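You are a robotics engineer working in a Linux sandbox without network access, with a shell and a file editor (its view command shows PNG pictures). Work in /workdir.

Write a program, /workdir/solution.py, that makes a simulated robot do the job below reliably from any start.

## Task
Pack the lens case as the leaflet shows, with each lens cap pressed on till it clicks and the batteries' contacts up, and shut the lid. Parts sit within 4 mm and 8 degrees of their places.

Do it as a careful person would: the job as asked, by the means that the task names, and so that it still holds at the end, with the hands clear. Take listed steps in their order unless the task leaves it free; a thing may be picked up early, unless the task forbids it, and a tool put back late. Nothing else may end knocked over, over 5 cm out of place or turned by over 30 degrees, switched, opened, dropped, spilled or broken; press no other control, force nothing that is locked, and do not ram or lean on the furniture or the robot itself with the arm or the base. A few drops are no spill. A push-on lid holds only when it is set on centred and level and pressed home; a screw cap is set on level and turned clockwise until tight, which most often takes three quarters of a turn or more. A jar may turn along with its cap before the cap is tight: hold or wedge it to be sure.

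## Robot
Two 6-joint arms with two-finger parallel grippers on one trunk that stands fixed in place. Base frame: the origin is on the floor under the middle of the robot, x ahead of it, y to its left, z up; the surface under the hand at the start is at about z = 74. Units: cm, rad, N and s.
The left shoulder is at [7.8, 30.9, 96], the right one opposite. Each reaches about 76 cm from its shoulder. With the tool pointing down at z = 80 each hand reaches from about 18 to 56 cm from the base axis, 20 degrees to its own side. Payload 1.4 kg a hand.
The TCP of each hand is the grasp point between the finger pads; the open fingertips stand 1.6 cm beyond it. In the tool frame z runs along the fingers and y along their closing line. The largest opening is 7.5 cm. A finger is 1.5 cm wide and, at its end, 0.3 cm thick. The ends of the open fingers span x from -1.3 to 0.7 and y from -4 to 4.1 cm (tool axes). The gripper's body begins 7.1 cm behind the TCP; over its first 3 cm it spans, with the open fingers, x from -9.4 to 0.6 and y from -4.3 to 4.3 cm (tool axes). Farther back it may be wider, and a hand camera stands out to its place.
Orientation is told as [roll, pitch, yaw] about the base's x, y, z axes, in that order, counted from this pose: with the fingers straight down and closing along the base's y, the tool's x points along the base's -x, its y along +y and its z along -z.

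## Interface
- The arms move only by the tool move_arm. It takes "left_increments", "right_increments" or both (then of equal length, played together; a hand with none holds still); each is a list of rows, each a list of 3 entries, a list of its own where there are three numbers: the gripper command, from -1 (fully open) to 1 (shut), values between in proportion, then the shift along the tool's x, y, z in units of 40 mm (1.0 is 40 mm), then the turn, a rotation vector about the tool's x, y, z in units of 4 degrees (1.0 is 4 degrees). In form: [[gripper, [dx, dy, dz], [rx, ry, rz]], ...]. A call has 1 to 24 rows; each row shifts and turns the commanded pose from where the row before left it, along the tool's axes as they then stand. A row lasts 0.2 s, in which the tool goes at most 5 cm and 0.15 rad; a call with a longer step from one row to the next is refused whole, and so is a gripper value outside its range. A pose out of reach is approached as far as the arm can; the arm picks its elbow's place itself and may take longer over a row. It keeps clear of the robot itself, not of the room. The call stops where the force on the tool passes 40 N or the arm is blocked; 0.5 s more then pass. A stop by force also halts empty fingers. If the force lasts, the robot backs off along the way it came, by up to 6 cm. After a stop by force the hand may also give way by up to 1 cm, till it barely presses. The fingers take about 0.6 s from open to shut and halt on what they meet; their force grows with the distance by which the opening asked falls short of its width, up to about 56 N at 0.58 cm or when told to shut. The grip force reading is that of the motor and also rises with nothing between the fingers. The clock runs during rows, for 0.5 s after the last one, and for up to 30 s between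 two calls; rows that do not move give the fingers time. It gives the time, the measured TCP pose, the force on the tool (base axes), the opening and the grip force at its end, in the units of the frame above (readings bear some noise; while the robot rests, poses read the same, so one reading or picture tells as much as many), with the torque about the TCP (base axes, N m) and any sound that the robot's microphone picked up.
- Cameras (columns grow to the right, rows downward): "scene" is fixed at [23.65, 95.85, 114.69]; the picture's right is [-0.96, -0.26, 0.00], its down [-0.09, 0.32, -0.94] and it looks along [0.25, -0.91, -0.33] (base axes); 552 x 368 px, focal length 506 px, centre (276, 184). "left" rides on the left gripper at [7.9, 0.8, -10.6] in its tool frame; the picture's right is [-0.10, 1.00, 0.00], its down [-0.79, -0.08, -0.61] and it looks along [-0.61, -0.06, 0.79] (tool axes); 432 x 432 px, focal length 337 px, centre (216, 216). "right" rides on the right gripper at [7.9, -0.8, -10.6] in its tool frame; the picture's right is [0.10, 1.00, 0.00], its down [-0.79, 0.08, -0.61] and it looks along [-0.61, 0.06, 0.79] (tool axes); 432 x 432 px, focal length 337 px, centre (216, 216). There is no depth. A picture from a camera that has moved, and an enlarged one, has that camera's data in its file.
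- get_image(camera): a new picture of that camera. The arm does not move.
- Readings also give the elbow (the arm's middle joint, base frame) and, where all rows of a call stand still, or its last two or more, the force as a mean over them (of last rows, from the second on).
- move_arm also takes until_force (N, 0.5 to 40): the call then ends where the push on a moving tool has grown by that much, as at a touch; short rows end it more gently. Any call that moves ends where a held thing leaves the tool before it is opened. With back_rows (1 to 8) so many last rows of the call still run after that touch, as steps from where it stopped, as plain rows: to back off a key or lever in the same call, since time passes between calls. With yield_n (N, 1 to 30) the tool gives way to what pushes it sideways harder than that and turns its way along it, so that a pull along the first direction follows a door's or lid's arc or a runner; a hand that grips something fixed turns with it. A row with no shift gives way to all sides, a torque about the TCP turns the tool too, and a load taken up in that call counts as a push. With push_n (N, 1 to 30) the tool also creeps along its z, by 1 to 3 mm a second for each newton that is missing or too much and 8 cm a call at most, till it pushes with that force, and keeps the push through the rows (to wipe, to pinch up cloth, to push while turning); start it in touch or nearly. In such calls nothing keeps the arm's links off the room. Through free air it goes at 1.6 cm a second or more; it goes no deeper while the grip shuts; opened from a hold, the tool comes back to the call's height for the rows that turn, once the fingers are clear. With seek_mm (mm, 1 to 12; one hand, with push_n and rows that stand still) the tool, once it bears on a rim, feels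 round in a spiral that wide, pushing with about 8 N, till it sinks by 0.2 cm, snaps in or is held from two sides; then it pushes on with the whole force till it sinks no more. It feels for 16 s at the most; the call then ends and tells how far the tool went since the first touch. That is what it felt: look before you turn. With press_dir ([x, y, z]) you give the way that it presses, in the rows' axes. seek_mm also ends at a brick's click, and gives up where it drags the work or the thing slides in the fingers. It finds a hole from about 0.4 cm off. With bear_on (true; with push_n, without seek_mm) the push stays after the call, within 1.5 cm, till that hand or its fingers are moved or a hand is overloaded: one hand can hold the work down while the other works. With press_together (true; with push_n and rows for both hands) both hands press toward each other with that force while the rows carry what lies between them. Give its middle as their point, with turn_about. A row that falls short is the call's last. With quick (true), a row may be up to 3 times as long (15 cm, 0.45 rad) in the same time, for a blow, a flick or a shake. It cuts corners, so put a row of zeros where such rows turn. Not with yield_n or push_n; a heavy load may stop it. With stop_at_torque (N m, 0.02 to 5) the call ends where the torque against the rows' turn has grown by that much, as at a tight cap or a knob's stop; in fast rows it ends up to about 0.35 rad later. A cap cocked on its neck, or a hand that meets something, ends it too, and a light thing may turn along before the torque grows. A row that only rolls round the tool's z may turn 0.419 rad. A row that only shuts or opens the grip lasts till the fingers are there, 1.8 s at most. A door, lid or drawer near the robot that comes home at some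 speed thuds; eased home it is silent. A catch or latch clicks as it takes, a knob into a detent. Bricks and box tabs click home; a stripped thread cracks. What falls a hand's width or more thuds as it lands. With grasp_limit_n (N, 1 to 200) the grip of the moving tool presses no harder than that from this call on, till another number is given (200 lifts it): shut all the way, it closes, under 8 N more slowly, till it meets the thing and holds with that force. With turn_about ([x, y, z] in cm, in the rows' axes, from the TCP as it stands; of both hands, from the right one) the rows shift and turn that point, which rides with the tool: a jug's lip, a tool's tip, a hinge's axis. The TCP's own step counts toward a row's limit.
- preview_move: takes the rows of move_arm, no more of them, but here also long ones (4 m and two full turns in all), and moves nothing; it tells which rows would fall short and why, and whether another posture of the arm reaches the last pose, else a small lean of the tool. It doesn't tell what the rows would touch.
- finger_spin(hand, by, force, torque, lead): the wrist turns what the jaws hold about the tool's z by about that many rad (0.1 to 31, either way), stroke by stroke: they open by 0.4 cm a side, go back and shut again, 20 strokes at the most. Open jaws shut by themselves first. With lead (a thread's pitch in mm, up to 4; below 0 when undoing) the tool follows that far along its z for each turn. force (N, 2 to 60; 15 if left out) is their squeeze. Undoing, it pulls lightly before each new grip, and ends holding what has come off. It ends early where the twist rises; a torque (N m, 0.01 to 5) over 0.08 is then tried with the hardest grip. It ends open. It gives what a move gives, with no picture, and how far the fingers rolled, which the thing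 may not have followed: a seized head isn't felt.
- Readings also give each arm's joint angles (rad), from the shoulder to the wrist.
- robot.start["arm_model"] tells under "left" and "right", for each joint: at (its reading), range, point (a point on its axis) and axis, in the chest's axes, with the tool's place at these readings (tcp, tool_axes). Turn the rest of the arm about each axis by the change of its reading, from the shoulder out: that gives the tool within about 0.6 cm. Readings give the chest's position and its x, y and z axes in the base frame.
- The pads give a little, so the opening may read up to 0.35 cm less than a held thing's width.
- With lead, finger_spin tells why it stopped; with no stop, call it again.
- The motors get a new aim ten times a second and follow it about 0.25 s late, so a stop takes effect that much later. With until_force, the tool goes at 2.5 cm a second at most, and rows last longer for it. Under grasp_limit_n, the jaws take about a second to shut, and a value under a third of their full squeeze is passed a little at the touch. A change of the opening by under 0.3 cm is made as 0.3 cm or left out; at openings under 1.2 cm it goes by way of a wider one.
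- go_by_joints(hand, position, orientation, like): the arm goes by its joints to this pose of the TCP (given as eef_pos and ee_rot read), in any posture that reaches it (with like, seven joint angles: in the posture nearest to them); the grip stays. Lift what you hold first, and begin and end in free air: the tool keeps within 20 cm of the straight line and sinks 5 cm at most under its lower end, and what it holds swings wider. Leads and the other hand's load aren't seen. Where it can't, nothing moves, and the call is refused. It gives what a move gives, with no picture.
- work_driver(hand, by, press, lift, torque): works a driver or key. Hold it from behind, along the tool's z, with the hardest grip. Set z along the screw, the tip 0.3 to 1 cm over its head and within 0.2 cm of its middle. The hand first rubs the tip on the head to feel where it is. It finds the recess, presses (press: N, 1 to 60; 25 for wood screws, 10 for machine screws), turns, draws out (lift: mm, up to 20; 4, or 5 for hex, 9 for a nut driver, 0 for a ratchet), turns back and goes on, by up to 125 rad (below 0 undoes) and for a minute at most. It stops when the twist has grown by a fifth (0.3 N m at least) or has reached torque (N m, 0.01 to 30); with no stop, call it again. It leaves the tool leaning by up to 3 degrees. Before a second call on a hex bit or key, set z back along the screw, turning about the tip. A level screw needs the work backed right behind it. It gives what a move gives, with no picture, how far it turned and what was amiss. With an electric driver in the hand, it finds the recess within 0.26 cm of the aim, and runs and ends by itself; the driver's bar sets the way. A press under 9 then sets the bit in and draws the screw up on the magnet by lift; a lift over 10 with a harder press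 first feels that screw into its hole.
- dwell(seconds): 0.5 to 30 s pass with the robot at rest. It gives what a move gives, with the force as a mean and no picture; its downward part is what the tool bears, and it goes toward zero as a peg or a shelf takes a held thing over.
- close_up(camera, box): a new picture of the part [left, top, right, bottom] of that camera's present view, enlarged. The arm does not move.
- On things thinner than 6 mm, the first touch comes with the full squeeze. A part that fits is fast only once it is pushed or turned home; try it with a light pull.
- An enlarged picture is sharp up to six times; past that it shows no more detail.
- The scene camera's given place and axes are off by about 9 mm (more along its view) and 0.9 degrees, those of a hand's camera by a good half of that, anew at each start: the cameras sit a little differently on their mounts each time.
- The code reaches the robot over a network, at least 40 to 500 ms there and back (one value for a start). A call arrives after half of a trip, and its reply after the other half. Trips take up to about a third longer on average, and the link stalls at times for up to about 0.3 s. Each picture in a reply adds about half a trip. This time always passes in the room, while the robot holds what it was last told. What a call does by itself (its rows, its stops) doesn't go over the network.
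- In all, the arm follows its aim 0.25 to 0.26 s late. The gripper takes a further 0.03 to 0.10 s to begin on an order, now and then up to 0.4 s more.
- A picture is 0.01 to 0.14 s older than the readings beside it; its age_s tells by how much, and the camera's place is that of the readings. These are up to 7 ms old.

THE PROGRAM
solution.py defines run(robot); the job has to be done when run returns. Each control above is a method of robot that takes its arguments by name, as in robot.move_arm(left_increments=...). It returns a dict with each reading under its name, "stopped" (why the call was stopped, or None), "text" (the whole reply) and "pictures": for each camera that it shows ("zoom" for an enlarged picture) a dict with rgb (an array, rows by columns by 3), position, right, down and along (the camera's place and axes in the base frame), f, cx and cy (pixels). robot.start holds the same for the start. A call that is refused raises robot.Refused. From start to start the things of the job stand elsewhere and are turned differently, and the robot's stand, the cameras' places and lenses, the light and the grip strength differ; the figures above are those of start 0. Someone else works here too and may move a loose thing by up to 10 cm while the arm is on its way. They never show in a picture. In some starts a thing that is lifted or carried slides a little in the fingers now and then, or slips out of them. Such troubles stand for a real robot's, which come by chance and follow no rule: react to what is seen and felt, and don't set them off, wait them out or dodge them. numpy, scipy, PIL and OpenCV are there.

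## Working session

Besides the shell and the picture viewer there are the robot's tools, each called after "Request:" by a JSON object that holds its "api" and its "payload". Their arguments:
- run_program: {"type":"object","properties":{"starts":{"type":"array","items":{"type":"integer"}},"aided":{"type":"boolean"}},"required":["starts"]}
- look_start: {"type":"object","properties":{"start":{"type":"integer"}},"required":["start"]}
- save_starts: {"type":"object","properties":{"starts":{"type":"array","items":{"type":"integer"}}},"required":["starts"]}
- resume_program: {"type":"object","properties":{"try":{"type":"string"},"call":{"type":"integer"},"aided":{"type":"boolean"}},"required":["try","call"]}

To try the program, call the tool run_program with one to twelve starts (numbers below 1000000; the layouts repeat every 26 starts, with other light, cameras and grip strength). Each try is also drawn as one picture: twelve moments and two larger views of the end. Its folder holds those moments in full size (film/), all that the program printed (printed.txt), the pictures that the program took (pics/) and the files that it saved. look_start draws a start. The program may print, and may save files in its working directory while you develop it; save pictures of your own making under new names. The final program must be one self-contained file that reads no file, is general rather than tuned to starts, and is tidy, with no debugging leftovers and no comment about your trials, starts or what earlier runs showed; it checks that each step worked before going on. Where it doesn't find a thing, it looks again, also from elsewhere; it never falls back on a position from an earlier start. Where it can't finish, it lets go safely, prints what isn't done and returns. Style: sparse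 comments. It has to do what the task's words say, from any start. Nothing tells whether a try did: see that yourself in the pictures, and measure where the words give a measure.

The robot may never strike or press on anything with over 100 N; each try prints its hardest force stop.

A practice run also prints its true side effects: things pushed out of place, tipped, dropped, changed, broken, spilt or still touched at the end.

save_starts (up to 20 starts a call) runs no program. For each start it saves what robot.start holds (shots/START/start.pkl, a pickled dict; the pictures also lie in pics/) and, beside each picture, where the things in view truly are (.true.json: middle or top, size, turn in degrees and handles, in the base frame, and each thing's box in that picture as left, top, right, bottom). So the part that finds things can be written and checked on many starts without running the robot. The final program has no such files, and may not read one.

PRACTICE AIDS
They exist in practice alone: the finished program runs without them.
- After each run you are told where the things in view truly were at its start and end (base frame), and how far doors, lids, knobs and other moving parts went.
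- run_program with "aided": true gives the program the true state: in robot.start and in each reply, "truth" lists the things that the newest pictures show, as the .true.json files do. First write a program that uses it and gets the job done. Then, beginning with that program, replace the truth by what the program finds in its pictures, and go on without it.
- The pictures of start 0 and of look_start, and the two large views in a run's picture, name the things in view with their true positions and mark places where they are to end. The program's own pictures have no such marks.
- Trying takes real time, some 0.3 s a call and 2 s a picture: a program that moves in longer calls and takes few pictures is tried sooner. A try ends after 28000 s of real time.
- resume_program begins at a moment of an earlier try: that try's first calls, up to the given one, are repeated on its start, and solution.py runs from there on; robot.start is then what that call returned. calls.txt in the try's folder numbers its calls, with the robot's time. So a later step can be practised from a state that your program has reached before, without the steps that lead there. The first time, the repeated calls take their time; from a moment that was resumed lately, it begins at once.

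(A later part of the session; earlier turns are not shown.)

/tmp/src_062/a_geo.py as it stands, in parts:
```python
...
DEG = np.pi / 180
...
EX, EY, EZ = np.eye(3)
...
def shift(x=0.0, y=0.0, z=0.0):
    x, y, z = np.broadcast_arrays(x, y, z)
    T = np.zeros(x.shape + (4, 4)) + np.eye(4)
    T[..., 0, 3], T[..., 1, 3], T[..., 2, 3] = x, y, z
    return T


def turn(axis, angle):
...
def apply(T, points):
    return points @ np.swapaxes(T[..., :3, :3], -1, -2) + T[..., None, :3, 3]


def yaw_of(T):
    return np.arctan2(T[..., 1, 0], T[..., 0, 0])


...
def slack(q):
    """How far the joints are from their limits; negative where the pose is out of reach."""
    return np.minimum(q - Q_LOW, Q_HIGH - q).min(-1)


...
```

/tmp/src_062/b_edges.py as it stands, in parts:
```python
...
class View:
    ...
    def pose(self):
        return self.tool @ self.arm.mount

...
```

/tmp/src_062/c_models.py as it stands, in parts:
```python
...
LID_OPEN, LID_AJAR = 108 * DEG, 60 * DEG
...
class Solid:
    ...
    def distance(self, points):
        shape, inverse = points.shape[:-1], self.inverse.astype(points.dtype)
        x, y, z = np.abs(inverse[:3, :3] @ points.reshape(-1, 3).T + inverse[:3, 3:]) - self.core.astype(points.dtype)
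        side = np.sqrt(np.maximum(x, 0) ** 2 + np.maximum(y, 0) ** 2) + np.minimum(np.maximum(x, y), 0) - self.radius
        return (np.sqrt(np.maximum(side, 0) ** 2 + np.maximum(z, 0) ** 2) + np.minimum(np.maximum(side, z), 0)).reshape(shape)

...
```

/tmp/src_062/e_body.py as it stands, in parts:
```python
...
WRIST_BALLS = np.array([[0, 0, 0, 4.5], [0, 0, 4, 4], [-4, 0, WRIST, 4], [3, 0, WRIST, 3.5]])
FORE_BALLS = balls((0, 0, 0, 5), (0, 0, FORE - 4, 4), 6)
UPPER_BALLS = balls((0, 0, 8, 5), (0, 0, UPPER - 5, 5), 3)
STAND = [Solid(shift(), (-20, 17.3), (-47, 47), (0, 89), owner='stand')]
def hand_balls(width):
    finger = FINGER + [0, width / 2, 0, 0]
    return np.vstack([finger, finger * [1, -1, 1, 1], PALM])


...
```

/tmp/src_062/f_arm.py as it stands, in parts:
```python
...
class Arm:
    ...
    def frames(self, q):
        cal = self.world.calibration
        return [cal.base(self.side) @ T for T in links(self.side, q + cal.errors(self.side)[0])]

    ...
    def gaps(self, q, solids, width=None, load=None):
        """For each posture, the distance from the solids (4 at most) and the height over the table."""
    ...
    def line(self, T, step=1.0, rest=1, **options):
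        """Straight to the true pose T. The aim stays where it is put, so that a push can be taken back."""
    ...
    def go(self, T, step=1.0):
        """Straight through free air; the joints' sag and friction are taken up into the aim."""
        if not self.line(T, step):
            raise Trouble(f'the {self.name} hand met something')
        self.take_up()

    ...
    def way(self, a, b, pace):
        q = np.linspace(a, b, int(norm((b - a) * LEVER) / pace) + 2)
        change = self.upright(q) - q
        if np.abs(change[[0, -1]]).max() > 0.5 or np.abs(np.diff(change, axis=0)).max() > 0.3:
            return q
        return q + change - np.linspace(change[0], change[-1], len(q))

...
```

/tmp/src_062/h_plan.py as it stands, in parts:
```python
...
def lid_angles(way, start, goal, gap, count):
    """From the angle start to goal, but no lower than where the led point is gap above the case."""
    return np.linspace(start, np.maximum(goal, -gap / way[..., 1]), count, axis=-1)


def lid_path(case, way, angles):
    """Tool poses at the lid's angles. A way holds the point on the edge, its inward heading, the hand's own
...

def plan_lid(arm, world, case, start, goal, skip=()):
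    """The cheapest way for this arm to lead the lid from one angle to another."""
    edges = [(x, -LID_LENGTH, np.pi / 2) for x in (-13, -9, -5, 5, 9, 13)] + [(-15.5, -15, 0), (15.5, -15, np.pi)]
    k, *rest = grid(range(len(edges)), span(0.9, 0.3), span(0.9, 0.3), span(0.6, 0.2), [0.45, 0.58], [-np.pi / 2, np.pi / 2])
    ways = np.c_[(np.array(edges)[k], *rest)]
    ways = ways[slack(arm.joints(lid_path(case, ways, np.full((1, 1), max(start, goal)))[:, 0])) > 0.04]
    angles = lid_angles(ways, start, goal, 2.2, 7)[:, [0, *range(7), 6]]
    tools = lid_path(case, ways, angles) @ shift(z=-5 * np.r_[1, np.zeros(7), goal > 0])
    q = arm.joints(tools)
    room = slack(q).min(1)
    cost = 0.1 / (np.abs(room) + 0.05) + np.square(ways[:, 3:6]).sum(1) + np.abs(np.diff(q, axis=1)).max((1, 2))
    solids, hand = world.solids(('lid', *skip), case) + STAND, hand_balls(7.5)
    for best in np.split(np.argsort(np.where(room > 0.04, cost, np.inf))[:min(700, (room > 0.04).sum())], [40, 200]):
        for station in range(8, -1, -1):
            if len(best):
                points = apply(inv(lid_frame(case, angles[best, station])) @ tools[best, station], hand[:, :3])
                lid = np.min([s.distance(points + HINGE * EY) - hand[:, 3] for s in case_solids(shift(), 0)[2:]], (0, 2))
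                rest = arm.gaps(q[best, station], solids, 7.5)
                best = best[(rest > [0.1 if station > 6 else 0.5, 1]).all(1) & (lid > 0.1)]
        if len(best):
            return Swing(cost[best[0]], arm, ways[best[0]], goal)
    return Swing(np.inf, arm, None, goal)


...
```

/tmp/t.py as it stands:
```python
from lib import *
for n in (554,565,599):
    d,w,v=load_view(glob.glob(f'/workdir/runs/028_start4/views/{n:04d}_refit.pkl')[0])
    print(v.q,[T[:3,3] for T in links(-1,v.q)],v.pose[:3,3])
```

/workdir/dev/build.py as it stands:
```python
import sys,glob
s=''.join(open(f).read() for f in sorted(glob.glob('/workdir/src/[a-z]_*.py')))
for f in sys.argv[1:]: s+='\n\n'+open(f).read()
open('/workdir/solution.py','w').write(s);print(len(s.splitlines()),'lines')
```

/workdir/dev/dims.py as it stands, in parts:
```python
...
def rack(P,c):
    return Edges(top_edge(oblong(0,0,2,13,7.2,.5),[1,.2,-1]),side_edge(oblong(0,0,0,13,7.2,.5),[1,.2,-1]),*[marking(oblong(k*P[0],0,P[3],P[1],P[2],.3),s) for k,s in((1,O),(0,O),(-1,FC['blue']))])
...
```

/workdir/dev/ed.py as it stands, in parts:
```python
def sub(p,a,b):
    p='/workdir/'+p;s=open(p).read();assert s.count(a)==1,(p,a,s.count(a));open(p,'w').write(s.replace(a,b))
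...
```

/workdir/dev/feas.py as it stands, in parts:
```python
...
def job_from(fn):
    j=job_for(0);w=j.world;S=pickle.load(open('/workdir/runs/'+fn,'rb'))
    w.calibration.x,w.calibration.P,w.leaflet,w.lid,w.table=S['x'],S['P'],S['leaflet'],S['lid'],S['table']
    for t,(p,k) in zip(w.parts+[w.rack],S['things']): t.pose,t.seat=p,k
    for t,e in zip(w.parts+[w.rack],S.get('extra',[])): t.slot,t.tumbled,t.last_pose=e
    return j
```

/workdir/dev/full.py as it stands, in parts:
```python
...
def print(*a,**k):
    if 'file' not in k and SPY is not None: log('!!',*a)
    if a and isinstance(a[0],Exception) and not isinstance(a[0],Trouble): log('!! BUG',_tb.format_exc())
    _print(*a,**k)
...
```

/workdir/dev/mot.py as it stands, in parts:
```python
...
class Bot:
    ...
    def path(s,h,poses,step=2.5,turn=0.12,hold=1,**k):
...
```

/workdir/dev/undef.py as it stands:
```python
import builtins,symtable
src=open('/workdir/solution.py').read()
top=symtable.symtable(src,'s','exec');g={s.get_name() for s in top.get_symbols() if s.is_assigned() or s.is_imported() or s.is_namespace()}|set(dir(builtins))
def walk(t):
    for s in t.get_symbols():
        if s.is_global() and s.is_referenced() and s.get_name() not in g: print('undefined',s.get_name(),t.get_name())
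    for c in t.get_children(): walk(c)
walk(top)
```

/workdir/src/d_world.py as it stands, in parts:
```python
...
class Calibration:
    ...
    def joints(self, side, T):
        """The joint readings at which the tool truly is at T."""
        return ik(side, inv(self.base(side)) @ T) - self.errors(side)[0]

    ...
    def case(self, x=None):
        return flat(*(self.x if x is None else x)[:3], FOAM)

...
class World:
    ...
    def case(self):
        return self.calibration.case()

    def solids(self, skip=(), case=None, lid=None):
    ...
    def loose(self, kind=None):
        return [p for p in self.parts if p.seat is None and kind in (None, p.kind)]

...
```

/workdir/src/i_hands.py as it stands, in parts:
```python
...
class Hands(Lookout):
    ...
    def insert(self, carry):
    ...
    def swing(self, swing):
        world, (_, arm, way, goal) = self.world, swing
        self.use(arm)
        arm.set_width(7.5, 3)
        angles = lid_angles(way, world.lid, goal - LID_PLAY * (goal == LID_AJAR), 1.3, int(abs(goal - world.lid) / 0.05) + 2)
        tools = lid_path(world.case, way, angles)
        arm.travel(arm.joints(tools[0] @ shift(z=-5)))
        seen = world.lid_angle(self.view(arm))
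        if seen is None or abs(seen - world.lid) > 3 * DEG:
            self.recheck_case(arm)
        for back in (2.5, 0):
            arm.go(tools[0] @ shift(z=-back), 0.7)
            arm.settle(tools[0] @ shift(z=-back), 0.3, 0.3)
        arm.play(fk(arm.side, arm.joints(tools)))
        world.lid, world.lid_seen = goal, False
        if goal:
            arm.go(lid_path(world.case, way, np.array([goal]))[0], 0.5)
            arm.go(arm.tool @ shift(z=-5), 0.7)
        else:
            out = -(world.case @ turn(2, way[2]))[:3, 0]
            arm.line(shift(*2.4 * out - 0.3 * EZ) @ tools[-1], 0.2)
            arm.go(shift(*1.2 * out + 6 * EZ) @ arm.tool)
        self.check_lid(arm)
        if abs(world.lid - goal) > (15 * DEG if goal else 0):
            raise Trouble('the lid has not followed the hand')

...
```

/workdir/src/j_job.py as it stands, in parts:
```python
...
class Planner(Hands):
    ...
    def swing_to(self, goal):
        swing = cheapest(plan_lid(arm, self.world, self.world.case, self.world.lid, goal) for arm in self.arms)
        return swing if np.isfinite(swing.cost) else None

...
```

```bash
cd /workdir; ls -t dev | head -60; ls runs | cut -d_ -f1 | uniq -c | tail -12; ls runs/063_start139; cat dev/lib.py; cat dev/lidonly.py
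```

```text
lidonly.py
full.py
final_062.py
last.py
seat4.py
seat3.py
seat2.py
seat.py
drop.py
stress.py
e.py
t.py
droptest.py
t2.py
fall.py
bat.py
lying.py
drags.py
stop3.py
track.py
undef.py
dbg.py
jumps.py
chk.py
tn.py
tz.py
tw.py
collect.py
feas.py
tumble.py
sim.py
lib.py
rep.sh
cal2.py
cal1.py
x7.py
edge.py
fing.py
table.py
x6.py
b.sh
dbg10.py
tilt.py
prof.py
ed.py
lid2.py
x5.py
lid1.py
tparts.py
lensba2.py
lensba.py
x3.py
stiff.py
x4.py
x2.py
sh.py
x1.py
build.py
tp3.py
leaf.py
     12 053
      1 054
      6 055
      3 056
      6 057
      8 058
     12 059
     10 060
      1 061
     12 062
     12 063
      8 064
calls.txt
dbg
film
film.png
log.txt
pics
printed.txt
solution.py
state100.pkl
state109.pkl
state126.pkl
state144.pkl
state155.pkl
state190.pkl
state213.pkl
state240.pkl
state274.pkl
state298.pkl
state322.pkl
state348.pkl
state379.pkl
state411.pkl
state438.pkl
state465.pkl
state492.pkl
state517.pkl
state73.pkl
trace.txt
truth.jsonl
views
import sys,glob,pickle,json,time
sys.path.insert(0,'/workdir/dev')
import numpy as np
from common import sheet,camR,load,loadpic
for _f in sorted(glob.glob('/workdir/src/[a-y]_*.py')): exec(compile(open(_f).read(),_f,'exec'))
np.set_printoptions(precision=3,suppress=True,linewidth=170)
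SIDE={'left':1,'right':-1}
def rq(h,a):
    s=SIDE[h];return np.array([-s*a[0],a[1],a[3],a[4],-s*(a[5]-np.pi/2),-s*a[6]])
class FakeArm:
    def __init__(s,h): s.side=SIDE[h];s.name=h;s.dq=np.zeros(6);s.mount=camera_mount(s.side);s.q=np.zeros(6);s.width=7.5
    def tool_at(s,q): return fk(s.side,q+s.dq)
    def view(s,l):
        s.q=rq(s.name,l['read'][s.name+'_joint angles']);s.width=l['read'][s.name+'_gripper_width'];v=View(l['pic'],s);v.rgb=l['pic']['rgb'];return v
def draw(v,items,k=1,g=0.7):
    im=(255*(v.rgb/255.)**g).astype(np.uint8);im=cv2.resize(im,None,fx=k,fy=k,interpolation=cv2.INTER_CUBIC)
    for m,T,col in items:
        uv=v.pixels(apply(T,m.place[m.facing(inv(T)[:3,3])]))
        for p in uv[np.isfinite(uv[:,0])]:
            if abs(p).max()<3000: cv2.circle(im,(int((p[0]*k-.5)*16),int((p[1]*k-.5)*16)),14,col,-1,16,4)
    return im
def survey_log(s):
    f=glob.glob(f'/workdir/runs/009_start{s}/log.pkl')+glob.glob(f'/workdir/runs/011_start{s}/log.pkl')
    return pickle.load(open(f[0],'rb')) if f else None
def truth_db():
    import os
    if os.path.exists('/workdir/dev/truth.json'): return {int(k):v for k,v in json.load(open('/workdir/dev/truth.json')).items()}
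    D={}
    for s in range(26):
        th={}
        for t in load(s)[1]+[t for l in survey_log(s) or [] for t in l['truth']]: th[(t['name'],round(t['centre'][0]),round(t['centre'][1]))]=t
        D[s]=list(th.values())
    json.dump(D,open('/workdir/dev/truth.json','w'));return D
import copy
class CalArm(FakeArm):
    def __init__(s,h,cal): s.side=SIDE[h];s.name=h;s.cal=cal
    def tool_at(s,q): return s.cal.tool(s.side,q)
    @property
    def mount(s): return s.cal.mount(s.side)
def true_case(th):
    c=[t for t in th if t['name']=='lens case'][0];return flat(*c['centre'][:2],c['yaw']*DEG,FOAM)@shift(y=1.3)
def surveyed(s,verbose=False):
    A=survey_log(s);w=World();V=[];w.F=[]
    for h in('right','left'):
        a=CalArm(h,w.calibration);L=[a.view(l) for l in A if l['cam']==h];m=copy.copy(L[0]);m.log=np.mean([x.log for x in L],0)
        if not w.see_fingers(m): print('no fingers',h)
        for v in L: v.hide_gripper()
        V+=L;w.F.append(m)
    return w,V
def tname(t): return {'lens':f'{t.colour}-ringed lens','cap':f'{t.colour} lens cap','battery':'camera battery','rack':'filter rack','filter':f'{t.colour} filter'}[t.kind]
def calibrated(s):
    w,V=surveyed(s);w.calibration.x,w.calibration.P,_=pickle.load(open(f'/tmp/cal{s}.pkl','rb'));w.case_known=True
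    th=truth_db()[s];G=w.case@inv(true_case(th));T={}
    for t in th: T.setdefault(t['name'],[]).append(G@flat(*t['centre'][:2],t.get('yaw',0)*DEG))
    return w,V,T
def load_view(fn):
    d=pickle.load(open(fn,'rb'));w=World();w.calibration.x=d['x'];w.case_known=True;w.lid=d['lid']
    for t,(p,k) in zip(w.parts+[w.rack],d['things']): t.pose,t.seat=p,k
    for t,e in zip(w.parts+[w.rack],d.get('extra',[])): t.slot,t.tumbled,t.last_pose=e
    w.leaflet=d.get('leaflet')
    a=CalArm('left' if d['side']>0 else 'right',w.calibration);a.q=d['q'];a.width=d['width'];rgb=cv2.imdecode(d['png'],1)
    v=View(dict(f=d['f'],cx=d['centre'][0],cy=d['centre'][1],rgb=rgb),a);v.rgb=rgb;v.hide_gripper();v.n=int(fn.split('/')[-1][:4])
    d['thing']=next((t for t in w.parts+[w.rack] if t.name==d.get('part') and (t.kind!='battery' or 'seat' not in d or np.array_equal(t.seat,d['seat']))),None)
    return d,w,v
def tile(ims,c=4,fn='a'):
    ims=list(ims);c=min(c,len(ims));ims+=[ims[0]*0]*(-len(ims)%c);cv2.imwrite(f'/workdir/view/{fn}.png',np.vstack([np.hstack(ims[i:i+c]) for i in range(0,len(ims),c)])[...,::-1])
# lid test: lower the lid to ajar, open it, shut it
def _nx(s):
    s.k=getattr(s,'k',0)
    if s.world.lid==0: 
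        for p in s.world.parts: p.seat=p.seats()[0]
        return None
    seq=[LID_AJAR,LID_OPEN,0.0]
    g=seq[min(s.k,2)];m=s.swing_to(g);s.k+=1
    if m is None and s.k<3: s.k=3;m=s.swing_to(0.0)
    _nm(s,m);return m
Packer.next_move=_nx
Packer.undone=lambda s:['lid']*(not(s.world.lid==0 and s.world.lid_seen))
Packer.search_missing=lambda s:None
```

```bash
cd /workdir; grep -n "pickle\|state" dev/dbg.py | head; cat dev/b.sh; sed -n 1,40p dev/t.py | cut -c1-220
```

```text
2:import json as _json, time as _time, pickle as _pickle, traceback as _tb, os as _os
63:def save_state(j,fn=None):
64:    w=j.world;_pickle.dump(dict(x=w.calibration.x,P=w.calibration.P,leaflet=w.leaflet,lid=w.lid,table=w.table,things=[(t.pose,t.seat) for t in w.parts+[w.rack]],extra=[(t.slot,t.tumbled,t.last_pose) for t in w.parts+[w.rack]],truth=SPY.truth,n=SPY.n,
65:        lens={a.name:a.lens for a in j.arms},grip=[a.grip for a in j.arms],more={k:getattr(j,k,None) for k in('hopeful','peeked')}),open(fn or f'state{SPY.n}.pkl','wb'))
66:def load_state(cls,robot,fn):
68:    S=_pickle.load(open(fn,'rb'));SPY=Spy(robot);SPY.start=dict(robot.start,pictures={h:robot.get_image(camera=h)['pictures'][h] for h in('left','right')});SPY.n=S['n'];SPY.truth=S['truth'];JOB=j=cls(SPY);w=j.world
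79:    _pickle.dump(dict(png=cv2.imencode('.jpg',v.rgb,[cv2.IMWRITE_JPEG_QUALITY,97,cv2.IMWRITE_JPEG_SAMPLING_FACTOR,0x111111])[1],f=v.f,centre=v.centre,q=v.q,width=v.width,side=v.arm.side,x=w.calibration.x.copy(),truth=SPY.now,known=SPY.truth,things=[(t.pose,t.seat) for t in w.parts+[w.rack]],extra=[(t.slot,t.tumbled,t.last_pose) for t in w.parts+[w.rack]],leaflet=w.leaflet,lid=w.lid,**k),open(f'views/{v.n:04d}_{tag}.pkl','wb'))
# usage: b.sh [state.pkl] [extra appendix...]
cd /workdir; st=$1; [ -n "$st" ] && shift
if [ -n "$st" ] && [ "$st" != - ]; then echo "RESUME='/workdir/runs/$st'" > /tmp/res.py; else echo > /tmp/res.py; fi
python dev/build.py dev/dbg.py dev/full.py /tmp/res.py "$@"
from feas import *
import re
j=job_from('059_start97/state253.pkl');w=j.world;a=j.arms[0];a.width=6
print(w.case[:3,3],yaw_of(w.case)/DEG,w.lid/DEG, None if w.leaflet is None else w.leaflet[:3,3])
L=open('../runs/059_start97/trace.txt').read().splitlines()
for k,l in enumerate(L):
  if re.match(r'25[3-9] ',l):
    q=np.array(list(map(float,re.search(r'q \[([^]]*)\]',L[k+1]).group(1).split())));hand=hand_balls(a.width)
    print(l[:3],'q',q,'tool',a.tool_at(q)[:3,3],'outreach',outreach(q))
    for nm,T,sh in zip('UFWH',a.frames(q),(UPPER_BALLS,FORE_BALLS,WRIST_BALLS,hand)):
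        P=apply(T,sh[:,:3])
        for s in a.obstacles():
            d=s.distance(P)-sh[:,3]
            if d.min()<2.5: print('  ',nm,getattr(s.owner,'name',s.owner),round(d.min(),2),sh[d.argmin()],P[d.argmin()].round(1))
```

```bash
cd /workdir; sed -n 1,30p dev/feas.py | cut -c1-260; cat > /tmp/lidplan.py <<'EOF'
import sys; sys.path.insert(0,'/workdir/dev')
from feas import *
import os,re
from multiprocessing import Pool
def one(d):
    st=sorted(glob.glob(d+'/state*.pkl'),key=lambda f:int(re.findall(r'state(\d+)',f)[0]))
    if not st: return
    j=job_from(st[-1].split('runs/')[1]);w=j.world
    if w.loose(): return
    out=[]
    for a in j.arms:
        s=plan_lid(a,w,w.case,LID_OPEN,0.0)
        if np.isfinite(s.cost):
            T=lid_path(w.case,s.way,lid_angles(s.way,LID_OPEN,0,1.3,3))[-1]
            o=-(w.case@turn(2,s.way[2]))[:3,0]
            E=np.array([T,shift(*2.4*o-0.3*EZ)@T,shift(*3.6*o+5.7*EZ)@T]);q=a.joints(E)
            g=a.gaps(q,w.solids(('lid','case'))+STAND,7.5)
            out.append((round(s.cost,1),a.name[0],slack(q).round(2).tolist(),g[:,0].round(1).tolist(),g[1,1].round(1)))
    return os.path.basename(d),sorted(out)[:1]
ds=[d for r in sys.argv[1:] for d in sorted(glob.glob(f'/workdir/runs/{r}_*'))]
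with Pool(4) as p:
    for r in p.imap(one,ds):
        if r: print(*r)
EOF
cd dev; nproc; OMP_NUM_THREADS=1 python /tmp/lidplan.py 063 059 060 053
```

```text
from lib import *
class FakeRobot:
    Refused=KeyboardInterrupt
    start={'stopped':None,'text':'','pictures':{h:{'position':np.zeros(3)} for h in ('left','right')}}
    for h,y in(('left',42),('right',-42)): start.update({h+'_ee_rot':[0,0,0],h+'_eef_pos':[25,y,102],h+'_gripper_width':7.5,h+'_ft_force':[0,0,0]})
def job_for(s):
    j=Packer(FakeRobot());w=j.world;th=truth_db()[s];w.calibration.put_case(true_case(th),.1);w.case_known=True
    for t in w.parts+[w.rack]:
        c=[x for x in th if x['name']==tname(t)]
        if t.kind=='battery' and t is w.parts[-1]: c=[x for x in c if norm(np.subtract(x['centre'][:2],c[0]['centre'][:2]))>3]
        if c: t.pose=flat(*c[0]['centre'][:2],c[0]['yaw']*DEG,TABLE+RACK_FLOOR*(t.kind=='filter'))
    for t in w.loose('filter'): t.slot=inv(w.rack.pose)@t.pose
    l=[x for x in th if x['name']=='leaflet']
    if l: w.leaflet=flat(*l[0]['centre'][:2],l[0]['yaw']*DEG)@shift(y=-9.4)
    C=np.vstack([x.corners() for x in w.solids(('lid','leaflet'))])[:,:2];w.table=np.array([C.min(0),C.max(0)]);w.table[0,0]=25 if s in(6,8,9,15,17,18,19,21,23,25) else 30 if s in(3,10,20) else 20
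    for a in j.arms: a.q=a.park.copy()
    return j
if __name__=='__main__':
  for s in map(int,sys.argv[1:]):
    j=job_for(s);w=j.world;t0=time.process_time();take,place=j.troubles(w.case,[])
    miss=[p.name for p in w.parts if p.pose is None]
    print(s,'unknown',miss,'| take',[p.name for p in w.parts if p.pose is not None and not take(p)],'| place',[p.name for p in w.parts[:-1] if not place(p)],'| lid',[round(float(plan_lid(a,w,w.case,w.parts)[0]),1) for a in j.arms],'t%.1f'%(time.process_time()-
def job_from(fn):
    j=job_for(0);w=j.world;S=pickle.load(open('/workdir/runs/'+fn,'rb'))
    w.calibration.x,w.calibration.P,w.leaflet,w.lid,w.table=S['x'],S['P'],S['leaflet'],S['lid'],S['table']
    for t,(p,k) in zip(w.parts+[w.rack],S['things']): t.pose,t.seat=p,k
    for t,e in zip(w.parts+[w.rack],S.get('extra',[])): t.slot,t.tumbled,t.last_pose=e
    return j
2
063_start132 [(np.float64(1.4), 'r', [0.54, 0.4, 0.12], [2.5, 3.9, 4.0], np.float64(3.1))]
063_start133 [(np.float64(1.4), 'l', [0.17, 0.12, 0.1], [2.4, 4.0, 4.0], np.float64(2.9))]
063_start134 [(np.float64(0.8), 'r', [0.54, 0.44, 0.22], [1.7, 0.6, 3.3], np.float64(3.1))]
063_start135 [(np.float64(1.3), 'r', [0.38, 0.45, 0.5], [1.5, 1.6, 4.0], np.float64(3.2))]
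063_start136 [(np.float64(1.8), 'l', [0.28, 0.22, 0.24], [1.5, 1.9, 4.0], np.float64(3.1))]
063_start137 [(np.float64(1.3), 'r', [0.49, 0.55, 0.53], [2.4, 2.5, 4.0], np.float64(3.2))]
063_start138 [(np.float64(0.8), 'l', [0.48, 0.45, 0.44], [2.5, 2.7, 3.2], np.float64(2.9))]
063_start139 [(np.float64(1.2), 'r', [0.06, -0.11, -0.45], [1.8, 1.6, 3.0], np.float64(3.1))]
063_start140 [(np.float64(1.1), 'r', [0.37, 0.36, 0.42], [2.6, 0.6, 4.0], np.float64(3.1))]
063_start141 [(np.float64(1.3), 'l', [0.6, 0.6, 0.6], [-0.4, -1.7, 1.0], np.float64(3.1))]
063_start144 [(np.float64(0.9), 'l', [0.56, 0.56, 0.36], [1.5, 0.1, 3.0], np.float64(3.1))]
063_start145 [(np.float64(0.7), 'l', [0.41, 0.3, 0.09], [0.7, -0.6, 2.9], np.float64(3.1))]
059_start102 [(np.float64(1.2), 'r', [0.36, 0.4, 0.47], [1.4, 1.4, 4.0], np.float64(3.2))]
059_start103 [(np.float64(1.3), 'l', [0.63, 0.57, 0.54], [-1.4, -1.8, 1.1], np.float64(3.1))]
059_start105 [(np.float64(1.2), 'r', [0.46, 0.49, 0.5], [2.3, 3.7, 4.0], np.float64(3.2))]
059_start90 [(np.float64(1.3), 'r', [0.23, 0.29, 0.35], [2.4, 2.7, 4.0], np.float64(3.0))]
059_start91 [(np.float64(1.1), 'l', [0.63, 0.62, 0.61], [-1.2, -1.8, 0.6], np.float64(3.1))]
059_start92 [(np.float64(0.9), 'l', [0.57, 0.57, 0.37], [1.6, 0.2, 3.0], np.float64(3.1))]
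059_start93 [(np.float64(0.7), 'l', [0.4, 0.29, 0.08], [0.7, -0.7, 2.8], np.float64(3.1))]
059_start95 [(np.float64(1.3), 'r', [0.62, 0.61, 0.6], [1.5, 3.6, 4.0], np.float64(3.1))]
059_start96 [(np.float64(1.4), 'r', [0.45, 0.29, -0.01], [2.5, 3.9, 4.0], np.float64(3.1))]
059_start97 [(np.float64(1.3), 'r', [0.36, 0.39, 0.46], [2.3, 3.1, 4.0], np.float64(3.2))]
059_start98 [(np.float64(1.0), 'l', [0.64, 0.57, 0.56], [2.5, 2.0, 3.7], np.float64(3.1))]
059_start99 [(np.float64(1.3), 'l', [0.46, 0.43, 0.48], [0.1, -1.9, 3.6], np.float64(3.1))]
060_start106 [(np.float64(1.4), 'r', [0.54, 0.4, 0.12], [2.5, 3.9, 4.0], np.float64(3.1))]
060_start107 [(np.float64(1.4), 'l', [0.17, 0.12, 0.1], [2.4, 4.0, 4.0], np.float64(2.9))]
060_start108 [(np.float64(0.8), 'r', [0.54, 0.44, 0.22], [1.8, 0.7, 3.3], np.float64(3.1))]
060_start109 [(np.float64(1.3), 'r', [0.38, 0.45, 0.51], [1.5, 1.6, 4.0], np.float64(3.2))]
060_start111 [(np.float64(1.3), 'r', [0.41, 0.44, 0.43], [2.0, 2.1, 3.8], np.float64(3.0))]
060_start113 [(np.float64(1.1), 'r', [0.14, -0.0, -0.3], [2.5, 2.5, 4.0], np.float64(3.1))]
060_start115 [(np.float64(1.3), 'l', [0.6, 0.6, 0.6], [-0.6, -1.9, 0.8], np.float64(3.1))]
060_start116 [(np.float64(1.2), 'r', [0.32, 0.4, 0.41], [2.4, 3.5, 4.0], np.float64(3.0))]
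053_start61 [(np.float64(1.1), 'r', [0.15, 0.01, -0.28], [2.5, 2.6, 4.0], np.float64(3.1))]
053_start66 [(np.float64(0.9), 'l', [0.57, 0.57, 0.37], [1.6, 0.2, 3.0], np.float64(3.1))]
053_start67 [(np.float64(0.7), 'l', [0.4, 0.3, 0.08], [0.7, -0.6, 2.9], np.float64(3.1))]
053_start69 [(np.float64(1.3), 'r', [0.63, 0.62, 0.61], [1.5, 3.6, 4.0], np.float64(3.1))]
053_start70 [(np.float64(1.4), 'r', [0.46, 0.31, 0.02], [2.5, 3.9, 4.0], np.float64(3.1))]
053_start71 [(np.float64(1.3), 'r', [0.36, 0.39, 0.46], [2.3, 2.9, 4.0], np.float64(3.2))]
053_start72 [(np.float64(1.0), 'l', [0.65, 0.57, 0.56], [2.5, 1.9, 3.6], np.float64(3.1))]
053_start73 [(np.float64(1.4), 'l', [0.42, 0.39, 0.42], [1.6, 0.3, 2.7], np.float64(2.9))]
053_start76 [(np.float64(1.3), 'l', [0.41, 0.44, 0.48], [1.8, 1.9, 4.0], np.float64(3.2))]
```

```bash
cd /workdir; cat > /tmp/lp2.py <<'EOF'
import sys; sys.path.insert(0,'/workdir/dev')
from feas import *
import os,re
for d in sys.argv[1:]:
    d='/workdir/runs/'+d
    st=sorted(glob.glob(d+'/state*.pkl'),key=lambda f:int(re.findall(r'state(\d+)',f)[0]))
    j=job_from(st[-1].split('runs/')[1]);w=j.world
    s=j.swing_to(0.0);a=s.arm
    T=lid_path(w.case,s.way,lid_angles(s.way,LID_OPEN,0,1.3,3))[-1]
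    o=-(w.case@turn(2,s.way[2]))[:3,0]
    print(d[-12:],s.way.round(1),w.case[:2,3].round(1),round(yaw_of(w.case)/DEG),'rack',w.rack.pose[:2,3].round(1))
    for E in (T,shift(*2.4*o-0.3*EZ)@T):
        q=a.joints(E)
        for nm,F,sh in zip('UFWH',a.frames(q),(UPPER_BALLS,FORE_BALLS,WRIST_BALLS,hand_balls(7.5))):
            P=apply(F,sh[:,:3])
            for so in w.solids(('lid','case'))+STAND:
                dd=so.distance(P)-sh[:,3]
                if dd.min()<0.3: print('  ',nm,getattr(so.owner,'name',so.owner),round(dd.min(),2),sh[dd.argmin()].round(1),P[dd.argmin()].round(1))
EOF
cd dev; python /tmp/lp2.py 063_start141 063_start145 059_start103 059_start91 059_start99 063_start144; grep -n "def solids" -A22 ../src/d_world.py; grep -n "def case_solids" -A16 ../src/*.py | cut -c1-200
```

```text
063_start141 [ 13.  -17.6   1.6  -0.6   0.3  -0.6   0.6   1.6] [38.1 14.5] -89 rack [51.9 49.4]
   W stand -0.44 [3.  0.  7.4 3.5] [19.3 -3.7 91.3]
   W stand -1.24 [3.  0.  7.4 3.5] [17.  -3.7 91.3]
   H stand -1.71 [  8.5   0.  -11.5   2.3] [17.9  7.1 88.4]
063_start145 [-13.  -17.6   1.6  -0.3  -0.3  -0.2   0.6   1.6] [47.   1.2] -34 rack [53.5 30.7]
   H stand -0.62 [  8.5   0.  -11.5   2.3] [19.   1.5 88.1]
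059_start103 [ -9.  -17.6   1.6  -0.6   0.   -0.6   0.6   1.6] [ 39.3 -12.2] -87 rack [51.7 19.4]
   W stand -1.37 [3.  0.  7.4 3.5] [18.5 -5.8 90.8]
   H stand -0.26 [ -4.4   0.  -16.6   3.6] [19.3 -8.5 91.7]
   W stand -1.82 [3.  0.  7.4 3.5] [16.2 -5.8 90.7]
   H stand -1.77 [ -4.4   0.  -14.    3.6] [18.9 -8.5 89.8]
/059_start91 [ -5.  -17.6   1.6  -0.3   0.   -0.6   0.6   1.6] [38.8 -1. ] -78 rack [43.2 30.1]
   W stand -1.23 [3.  0.  7.4 3.5] [18.2 -1.7 91.1]
   H stand -0.26 [ -4.4   0.  -16.6   3.6] [19.3 -4.4 91.7]
   W stand -1.5 [3.  0.  7.4 3.5] [16.  -2.1 91. ]
   H stand -1.76 [ -4.4   0.  -14.    3.6] [19.  -4.5 89.8]
/059_start99 [ -9.  -17.6   1.6  -0.6   0.   -0.6   0.6   1.6] [42.1 -2.1] -86 rack [57.9 32.2]
   W stand 0.15 [3.  0.  7.4 3.5] [20.7  3.4 90.2]
   W stand -1.91 [3.  0.  7.4 3.5] [18.5  3.4 90.1]
   H stand -0.28 [ -4.4   0.  -16.6   3.6] [19.6  1.  91.4]
063_start144 [  5.  -17.6   1.6  -0.6  -0.3  -0.2   0.6   1.6] [35.1  4.8] -51 rack [47.8 35.7]
   W stand 0.13 [3.  0.  7.4 3.5] [ 19.8 -11.2  91.6]
   H stand 0.17 [  8.5   0.  -11.5   2.3] [19.8 -0.6 88.1]
91:    def solids(self, skip=(), case=None, lid=None):
92-        case = self.case if case is None else case
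93-        solids = [t.solid(None if t.seat is None else case @ t.seat) for t in self.parts + [self.rack]
94-                  if t.pose is not None and t not in skip]
95-        if self.case_known:
96-            solids += case_solids(case, self.lid if lid is None else lid)
97-        if self.leaflet is not None:
98-            solids += [Solid(self.leaflet @ SHEET, (-21, 21), (-15, 15), (-1, 0.1), owner='leaflet'),
99-                       Solid(self.leaflet, (-21, 21), (11, 19.5), (0, 20), owner='leaflet')]
100-        return [s for s in solids if s.owner not in skip]
101-
102-    def leaflet_outline(self):
103-        if self.leaflet is None:
104-            return np.zeros((0, 4))
105-        x, y = grid(span(21, 1.5), (-0.5, 8))
106-        return np.c_[apply(self.leaflet, np.c_[x, y, 0 * x])[:, :2], 0 * x + 0.5, 3.5 + 2 * y]
107-
108-    def in_sight(self, eye, points, skip=(), margin=0.1, solids=None):
109-        clear = np.ones(points.shape[:-1], bool)
110-        for solid in self.solids(skip) if solids is None else solids:
111-            clear &= ~solid.blocks(eye, points, margin)
112-        return clear
113-
../src/c_models.py:198:def case_solids(case, angle=LID_OPEN):
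../src/c_models.py-199-    lid = lid_frame(case, angle)
../src/c_models.py-200-    return [Solid(case, (-15.5, 15.5), (-8.7, 8.9), (-3.8, 0), owner='case'),
../src/c_models.py-201-            Solid(case, (-4.8, 4.8), (-11.4, -8.7), (-2.8, -0.6), owner='case'),
../src/c_models.py-202-            Solid(lid, (-15.5, 15.5), (-LID_LENGTH, 0), (0, LID_DEPTH), owner='lid'),
../src/c_models.py-203-            Solid(lid, (-2, 2), (-LID_LENGTH - 0.6, -LID_LENGTH), (-1.2, 1.5), owner='lid')]
../src/c_models.py-204-
../src/c_models.py-205-
../src/c_models.py-206-class Thing:
../src/c_models.py-207-    """A loose thing. Its pose is None while it hasn't been found. Once packed it has a seat in the case's frame;
../src/c_models.py-208-    in the rack, a slot in the rack's. A part that may not be standing upright on either counts as tumbled."""
../src/c_models.py-209-
../src/c_models.py-210-    def __init__(self, kind, colour, size, model, rough, gap, period=0.0):
../src/c_models.py-211-        self.kind, self.colour, self.size = kind, colour, np.array(size, float)
../src/c_models.py-212-        self.model, self.rough, self.gap, self.period = model, rough, gap, period
../src/c_models.py-213-        self.name, self.middle = f'{colour} {kind}'.strip(), shift(z=size[2] / 2)
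../src/c_models.py-214-        self.close = cap_edges(colour, 64, ANY) if kind == 'cap' else battery_edges(0.2, ANY) if kind == 'battery' else model
```

```bash
cd /workdir; for d in 063_start141 063_start145 059_start103 059_start91 059_start99 060_start115; do echo $d; grep -v "^  " runs/$d/trace.txt | tail -8 | head -6 | cut -c1-120; done; python - <<'EOF'
from PIL import Image
im=Image.open('/workdir/runs/063_start141/film.png');print(im.size)
EOF
ls runs/063_start141/film
```

```text
063_start141
554 1113.7 left 5 at [53.87  0.57 92.52] off [ 0.02 -0.12  0.04] F [-0.7  2.   0.1] w 7.51 {}
555 1119.3 left 24 at [36.83  1.31 91.85] off [ 0.1  -0.2   0.24] F [0.2 0.  2.4] w 7.51 {}
556 1123.4 left 16 at [31.23  2.13 81.93] off [-0.34  0.15  0.36] F [-0.5  0.4  3.2] w 7.51 {}
557 1126.8 left 13 at [29.52  1.91 81.77] off [ 0.37 -0.04  0.46] F [0.4 1.4 1.4] w 7.51 {}
558 1129.2 left 8 at [28.37  2.26 87.39] off [ 0.03  0.36 -0.39] F [0.8 0.3 0. ] w 7.51 {}
559 1132.3 left 11 at [ 29.18  24.44 106.62] off [-0.01 -0.38  0.41] F [-0.6  0.1 -0.7] w 7.51 {}
063_start145
412 699.4 left 24 at [35.7   7.57 91.32] off [ 0.04  0.3  -0.11] F [ 0.3 -3.3 -2. ] w 7.5 {}
413 703.2 left 16 at [32.9   2.56 81.89] off [0.04 0.03 0.33] F [-2.8  5.7  2.6] w 7.5 {}
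414 706.6 left 14 at [31.85  0.6  81.49] off [0.32 0.07 0.22] F [0.2 1.7 0.3] w 7.5 {}
415 708.7 left 8 at [31.53 -0.16 87.15] off [ 0.34  0.23 -0.36] F [ 0.4  0.8 -1. ] w 7.5 {}
416 715.2 left 24 at [45.02 11.21 96.24] off [-0.27 -0.41  0.06] F [-1.2  0.3 -0.4] w 7.5 {}
417 716.4 left 3 at [46.52 13.69 97.21] off [-0.18 -0.34  0.21] F [-1.8 -1.2 -1.7] w 7.5 {}
059_start103
563 1191.0 left 5 at [54.45 -3.57 92.34] off [-0.03  0.02 -0.15] F [-5.2  3.6 -1.1] w 7.5 {}
564 1196.6 left 24 at [37.55 -3.38 91.9 ] off [0.21 0.01 0.29] F [-0.6  2.1  0.9] w 7.5 {}
565 1200.7 left 16 at [32.1  -3.35 81.97] off [-0.17  0.16  0.39] F [-2.3  0.7  2.7] w 7.5 {}
566 1204.3 left 14 at [30.08 -3.7  81.61] off [ 0.21 -0.05  0.36] F [-0.2  0.4  0.7] w 7.5 {}
567 1206.8 left 8 at [28.92 -3.58 87.15] off [ 0.03  0.16 -0.48] F [ 1.  -0.3 -1.9] w 7.5 {}
568 1211.7 left 20 at [23.65 -2.15 94.87] off [ 0.04 -0.23  0.28] F [-1.   2.9 -2.4] w 7.5 {}
059_start91
533 961.0 left 1 at [53.01  6.49 91.99] off [-0.22 -0.04 -0.57] F [-5.1  1.9 -2. ] w 7.5 {}
534 966.4 left 24 at [36.38  3.24 92.03] off [ 0.07 -0.27  0.43] F [ 1.2 -1.8  1.1] w 7.5 {}
535 970.2 left 16 at [31.08  2.34 81.94] off [-0.25 -0.2   0.38] F [-0.9  0.3  2.1] w 7.5 {}
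536 973.7 left 14 at [29.27  1.87 81.54] off [ 0.29 -0.18  0.27] F [-0.6  0.4  0.7] w 7.5 {}
537 975.9 left 8 at [28.12  1.71 87.15] off [ 0.02  0.09 -0.39] F [ 0.7  0.4 -2. ] w 7.5 {}
538 980.0 left 17 at [ 20.4   13.5  101.86] off [-0.12 -0.19  0.43] F [ 2.4 -1.   1.4] w 7.5 {}
059_start99
555 1095.0 left 24 at [40.12  6.54 91.56] off [ 0.18 -0.14 -0.05] F [ 1.2 -1.  -0.1] w 7.5 {}
556 1099.0 left 16 at [34.76  6.29 81.78] off [-0.11 -0.14  0.22] F [0.3 0.7 3.4] w 7.5 {}
557 1102.4 left 13 at [32.71  5.86 81.51] off [ 0.22 -0.4   0.25] F [ 0.6 -2.8 -0.2] w 7.5 {}
558 1104.7 left 8 at [31.55  5.68 87.32] off [ 0.03 -0.1  -0.19] F [ 1.6 -0.5 -1.6] w 7.5 {}
559 1108.2 left 13 at [ 38.48   8.06 105.3 ] off [-0.03  0.11  0.18] F [-0.5 -0.5 -1.3] w 7.5 {}
561 1114.2 left 24 at [ 19.9   43.44 106.15] off [0.09 0.59 0.24] F [1.3 0.6 0.9] w 7.5 {}
060_start115
521 994.6 left 5 at [53.58  0.47 92.43] off [-0.01 -0.11 -0.05] F [0.6 0.4 2.1] w 7.5 {}
522 1000.0 left 24 at [36.73  1.1  91.73] off [ 0.26 -0.36  0.12] F [ 1.8 -1.3  1. ] w 7.5 {}
523 1003.9 left 16 at [31.14  1.66 81.97] off [-0.18 -0.28  0.41] F [-0.8  0.8  2.9] w 7.49 {}
524 1007.2 left 13 at [29.35  1.37 81.54] off [ 0.44 -0.56  0.25] F [-0.1  0.3  0. ] w 7.5 {}
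525 1009.5 left 8 at [28.27  1.11 87.12] off [ 0.12 -0.25 -0.41] F [ 0.4  0.1 -1.5] w 7.5 {}
526 1014.2 left 19 at [28.88 27.43 95.98] off [ 0.14 -0.18  0.17] F [0.8 0.8 0.5] w 7.5 {}
(1280, 1000)
00_0s.png
01_36s.png
02_63s.png
03_108s.png
04_198s.png
05_285s.png
06_356s.png
07_494s.png
08_686s.png
09_898s.png
10_999s.png
11_1140s.png
```

```bash
cd /workdir/dev; cp -r ../src /tmp/src_064; python - <<'EOF'
from ed import *
sub('src/h_plan.py','''def plan_lid(arm,''','''def lid_exit(case, way, out, up):
    """The shift that takes the fingers off the lid's edge."""
    return shift(*np.moveaxis(up * EZ - out * (case @ turn(2, way[..., 2]))[..., :3, 0], -1, 0))


def plan_lid(arm,''')
sub('src/h_plan.py','''    solids, hand = world.solids(('lid', *skip), case) + STAND, hand_balls(7.5)
''','''    if not goal:
        cost += 1.5 * (slack(arm.joints(lid_exit(case, ways, 3.6, 5.7) @ tools[:, -1])) < 0.03)
    solids, hand = world.solids(('lid', *skip), case) + STAND, hand_balls(7.5)
''')
sub('src/i_hands.py','''            out = -(world.case @ turn(2, way[2]))[:3, 0]
            arm.line(shift(*2.4 * out - 0.3 * EZ) @ tools[-1], 0.2)
            arm.go(shift(*1.2 * out + 6 * EZ) @ arm.tool)
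''','''            arm.line(lid_exit(world.case, way, 2.4, -0.3) @ tools[-1], 0.2)
            arm.go(lid_exit(world.case, way, 1.2, 6) @ arm.tool)
''')
EOF
OMP_NUM_THREADS=1 python /tmp/lidplan.py 063 059 060 053 | sed 's/np.float64//g'
```

```text
063_start132 [((1.4), 'r', [0.54, 0.4, 0.12], [2.5, 3.9, 4.0], (3.1))]
063_start133 [((1.4), 'l', [0.17, 0.12, 0.1], [2.4, 4.0, 4.0], (2.9))]
063_start134 [((0.8), 'r', [0.54, 0.44, 0.22], [1.7, 0.6, 3.3], (3.1))]
063_start135 [((1.3), 'r', [0.38, 0.45, 0.5], [1.5, 1.6, 4.0], (3.2))]
063_start136 [((1.8), 'l', [0.28, 0.22, 0.24], [1.5, 1.9, 4.0], (3.1))]
063_start137 [((1.3), 'r', [0.49, 0.55, 0.53], [2.4, 2.5, 4.0], (3.2))]
063_start138 [((0.8), 'l', [0.48, 0.45, 0.44], [2.5, 2.7, 3.2], (2.9))]
063_start139 [((1.4), 'r', [0.52, 0.49, 0.26], [2.5, 3.9, 4.0], (3.1))]
063_start140 [((1.1), 'r', [0.37, 0.36, 0.42], [2.6, 0.6, 4.0], (3.1))]
063_start141 [((1.3), 'l', [0.6, 0.6, 0.6], [-0.4, -1.7, 1.0], (3.1))]
063_start144 [((0.9), 'l', [0.56, 0.56, 0.36], [1.5, 0.1, 3.0], (3.1))]
063_start145 [((0.7), 'l', [0.41, 0.3, 0.09], [0.7, -0.6, 2.9], (3.1))]
059_start102 [((1.2), 'r', [0.36, 0.4, 0.47], [1.4, 1.4, 4.0], (3.2))]
059_start103 [((1.3), 'l', [0.63, 0.57, 0.54], [-1.4, -1.8, 1.1], (3.1))]
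059_start105 [((1.2), 'r', [0.46, 0.49, 0.5], [2.3, 3.7, 4.0], (3.2))]
059_start90 [((1.3), 'r', [0.23, 0.29, 0.35], [2.4, 2.7, 4.0], (3.0))]
059_start91 [((1.1), 'l', [0.63, 0.62, 0.61], [-1.2, -1.8, 0.6], (3.1))]
059_start92 [((0.9), 'l', [0.57, 0.57, 0.37], [1.6, 0.2, 3.0], (3.1))]
059_start93 [((0.7), 'l', [0.4, 0.29, 0.08], [0.7, -0.7, 2.8], (3.1))]
059_start95 [((1.3), 'r', [0.62, 0.61, 0.6], [1.5, 3.6, 4.0], (3.1))]
059_start96 [((1.4), 'r', [0.45, 0.29, -0.01], [2.5, 3.9, 4.0], (3.1))]
059_start97 [((1.3), 'r', [0.36, 0.39, 0.46], [2.3, 3.1, 4.0], (3.2))]
059_start98 [((1.0), 'l', [0.64, 0.57, 0.56], [2.5, 2.0, 3.7], (3.1))]
059_start99 [((1.3), 'l', [0.46, 0.43, 0.48], [0.1, -1.9, 3.6], (3.1))]
060_start106 [((1.4), 'r', [0.54, 0.4, 0.12], [2.5, 3.9, 4.0], (3.1))]
060_start107 [((1.4), 'l', [0.17, 0.12, 0.1], [2.4, 4.0, 4.0], (2.9))]
060_start108 [((0.8), 'r', [0.54, 0.44, 0.22], [1.8, 0.7, 3.3], (3.1))]
060_start109 [((1.3), 'r', [0.38, 0.45, 0.51], [1.5, 1.6, 4.0], (3.2))]
060_start111 [((1.3), 'r', [0.41, 0.44, 0.43], [2.0, 2.1, 3.8], (3.0))]
060_start113 [((1.4), 'r', [0.51, 0.5, 0.37], [2.5, 3.9, 4.0], (3.1))]
060_start115 [((1.3), 'l', [0.6, 0.6, 0.6], [-0.6, -1.9, 0.8], (3.1))]
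060_start116 [((1.2), 'r', [0.32, 0.4, 0.41], [2.4, 3.5, 4.0], (3.0))]
053_start61 [((1.4), 'r', [0.51, 0.51, 0.37], [2.5, 3.9, 4.0], (3.1))]
053_start66 [((0.9), 'l', [0.57, 0.57, 0.37], [1.6, 0.2, 3.0], (3.1))]
053_start67 [((0.7), 'l', [0.4, 0.3, 0.08], [0.7, -0.6, 2.9], (3.1))]
053_start69 [((1.3), 'r', [0.63, 0.62, 0.61], [1.5, 3.6, 4.0], (3.1))]
053_start70 [((1.4), 'r', [0.46, 0.31, 0.02], [2.5, 3.9, 4.0], (3.1))]
053_start71 [((1.3), 'r', [0.36, 0.39, 0.46], [2.3, 2.9, 4.0], (3.2))]
053_start72 [((1.0), 'l', [0.65, 0.57, 0.56], [2.5, 1.9, 3.6], (3.1))]
053_start73 [((1.4), 'l', [0.42, 0.39, 0.42], [1.6, 0.3, 2.7], (2.9))]
053_start76 [((1.3), 'l', [0.41, 0.44, 0.48], [1.8, 1.9, 4.0], (3.2))]
```

```bash
cd /workdir; python dev/build.py; python dev/undef.py; wc -l solution.py; grep -n "SPY\|pickle\|open(" solution.py | head; cp solution.py dev/final_065.py; rm -rf /tmp/src_065; cp -r src /tmp/src_065; df -h /workdir | tail -1
```

```text
2598 lines
2598 solution.py
/dev/vda        252G   14G   69G  17% /
```

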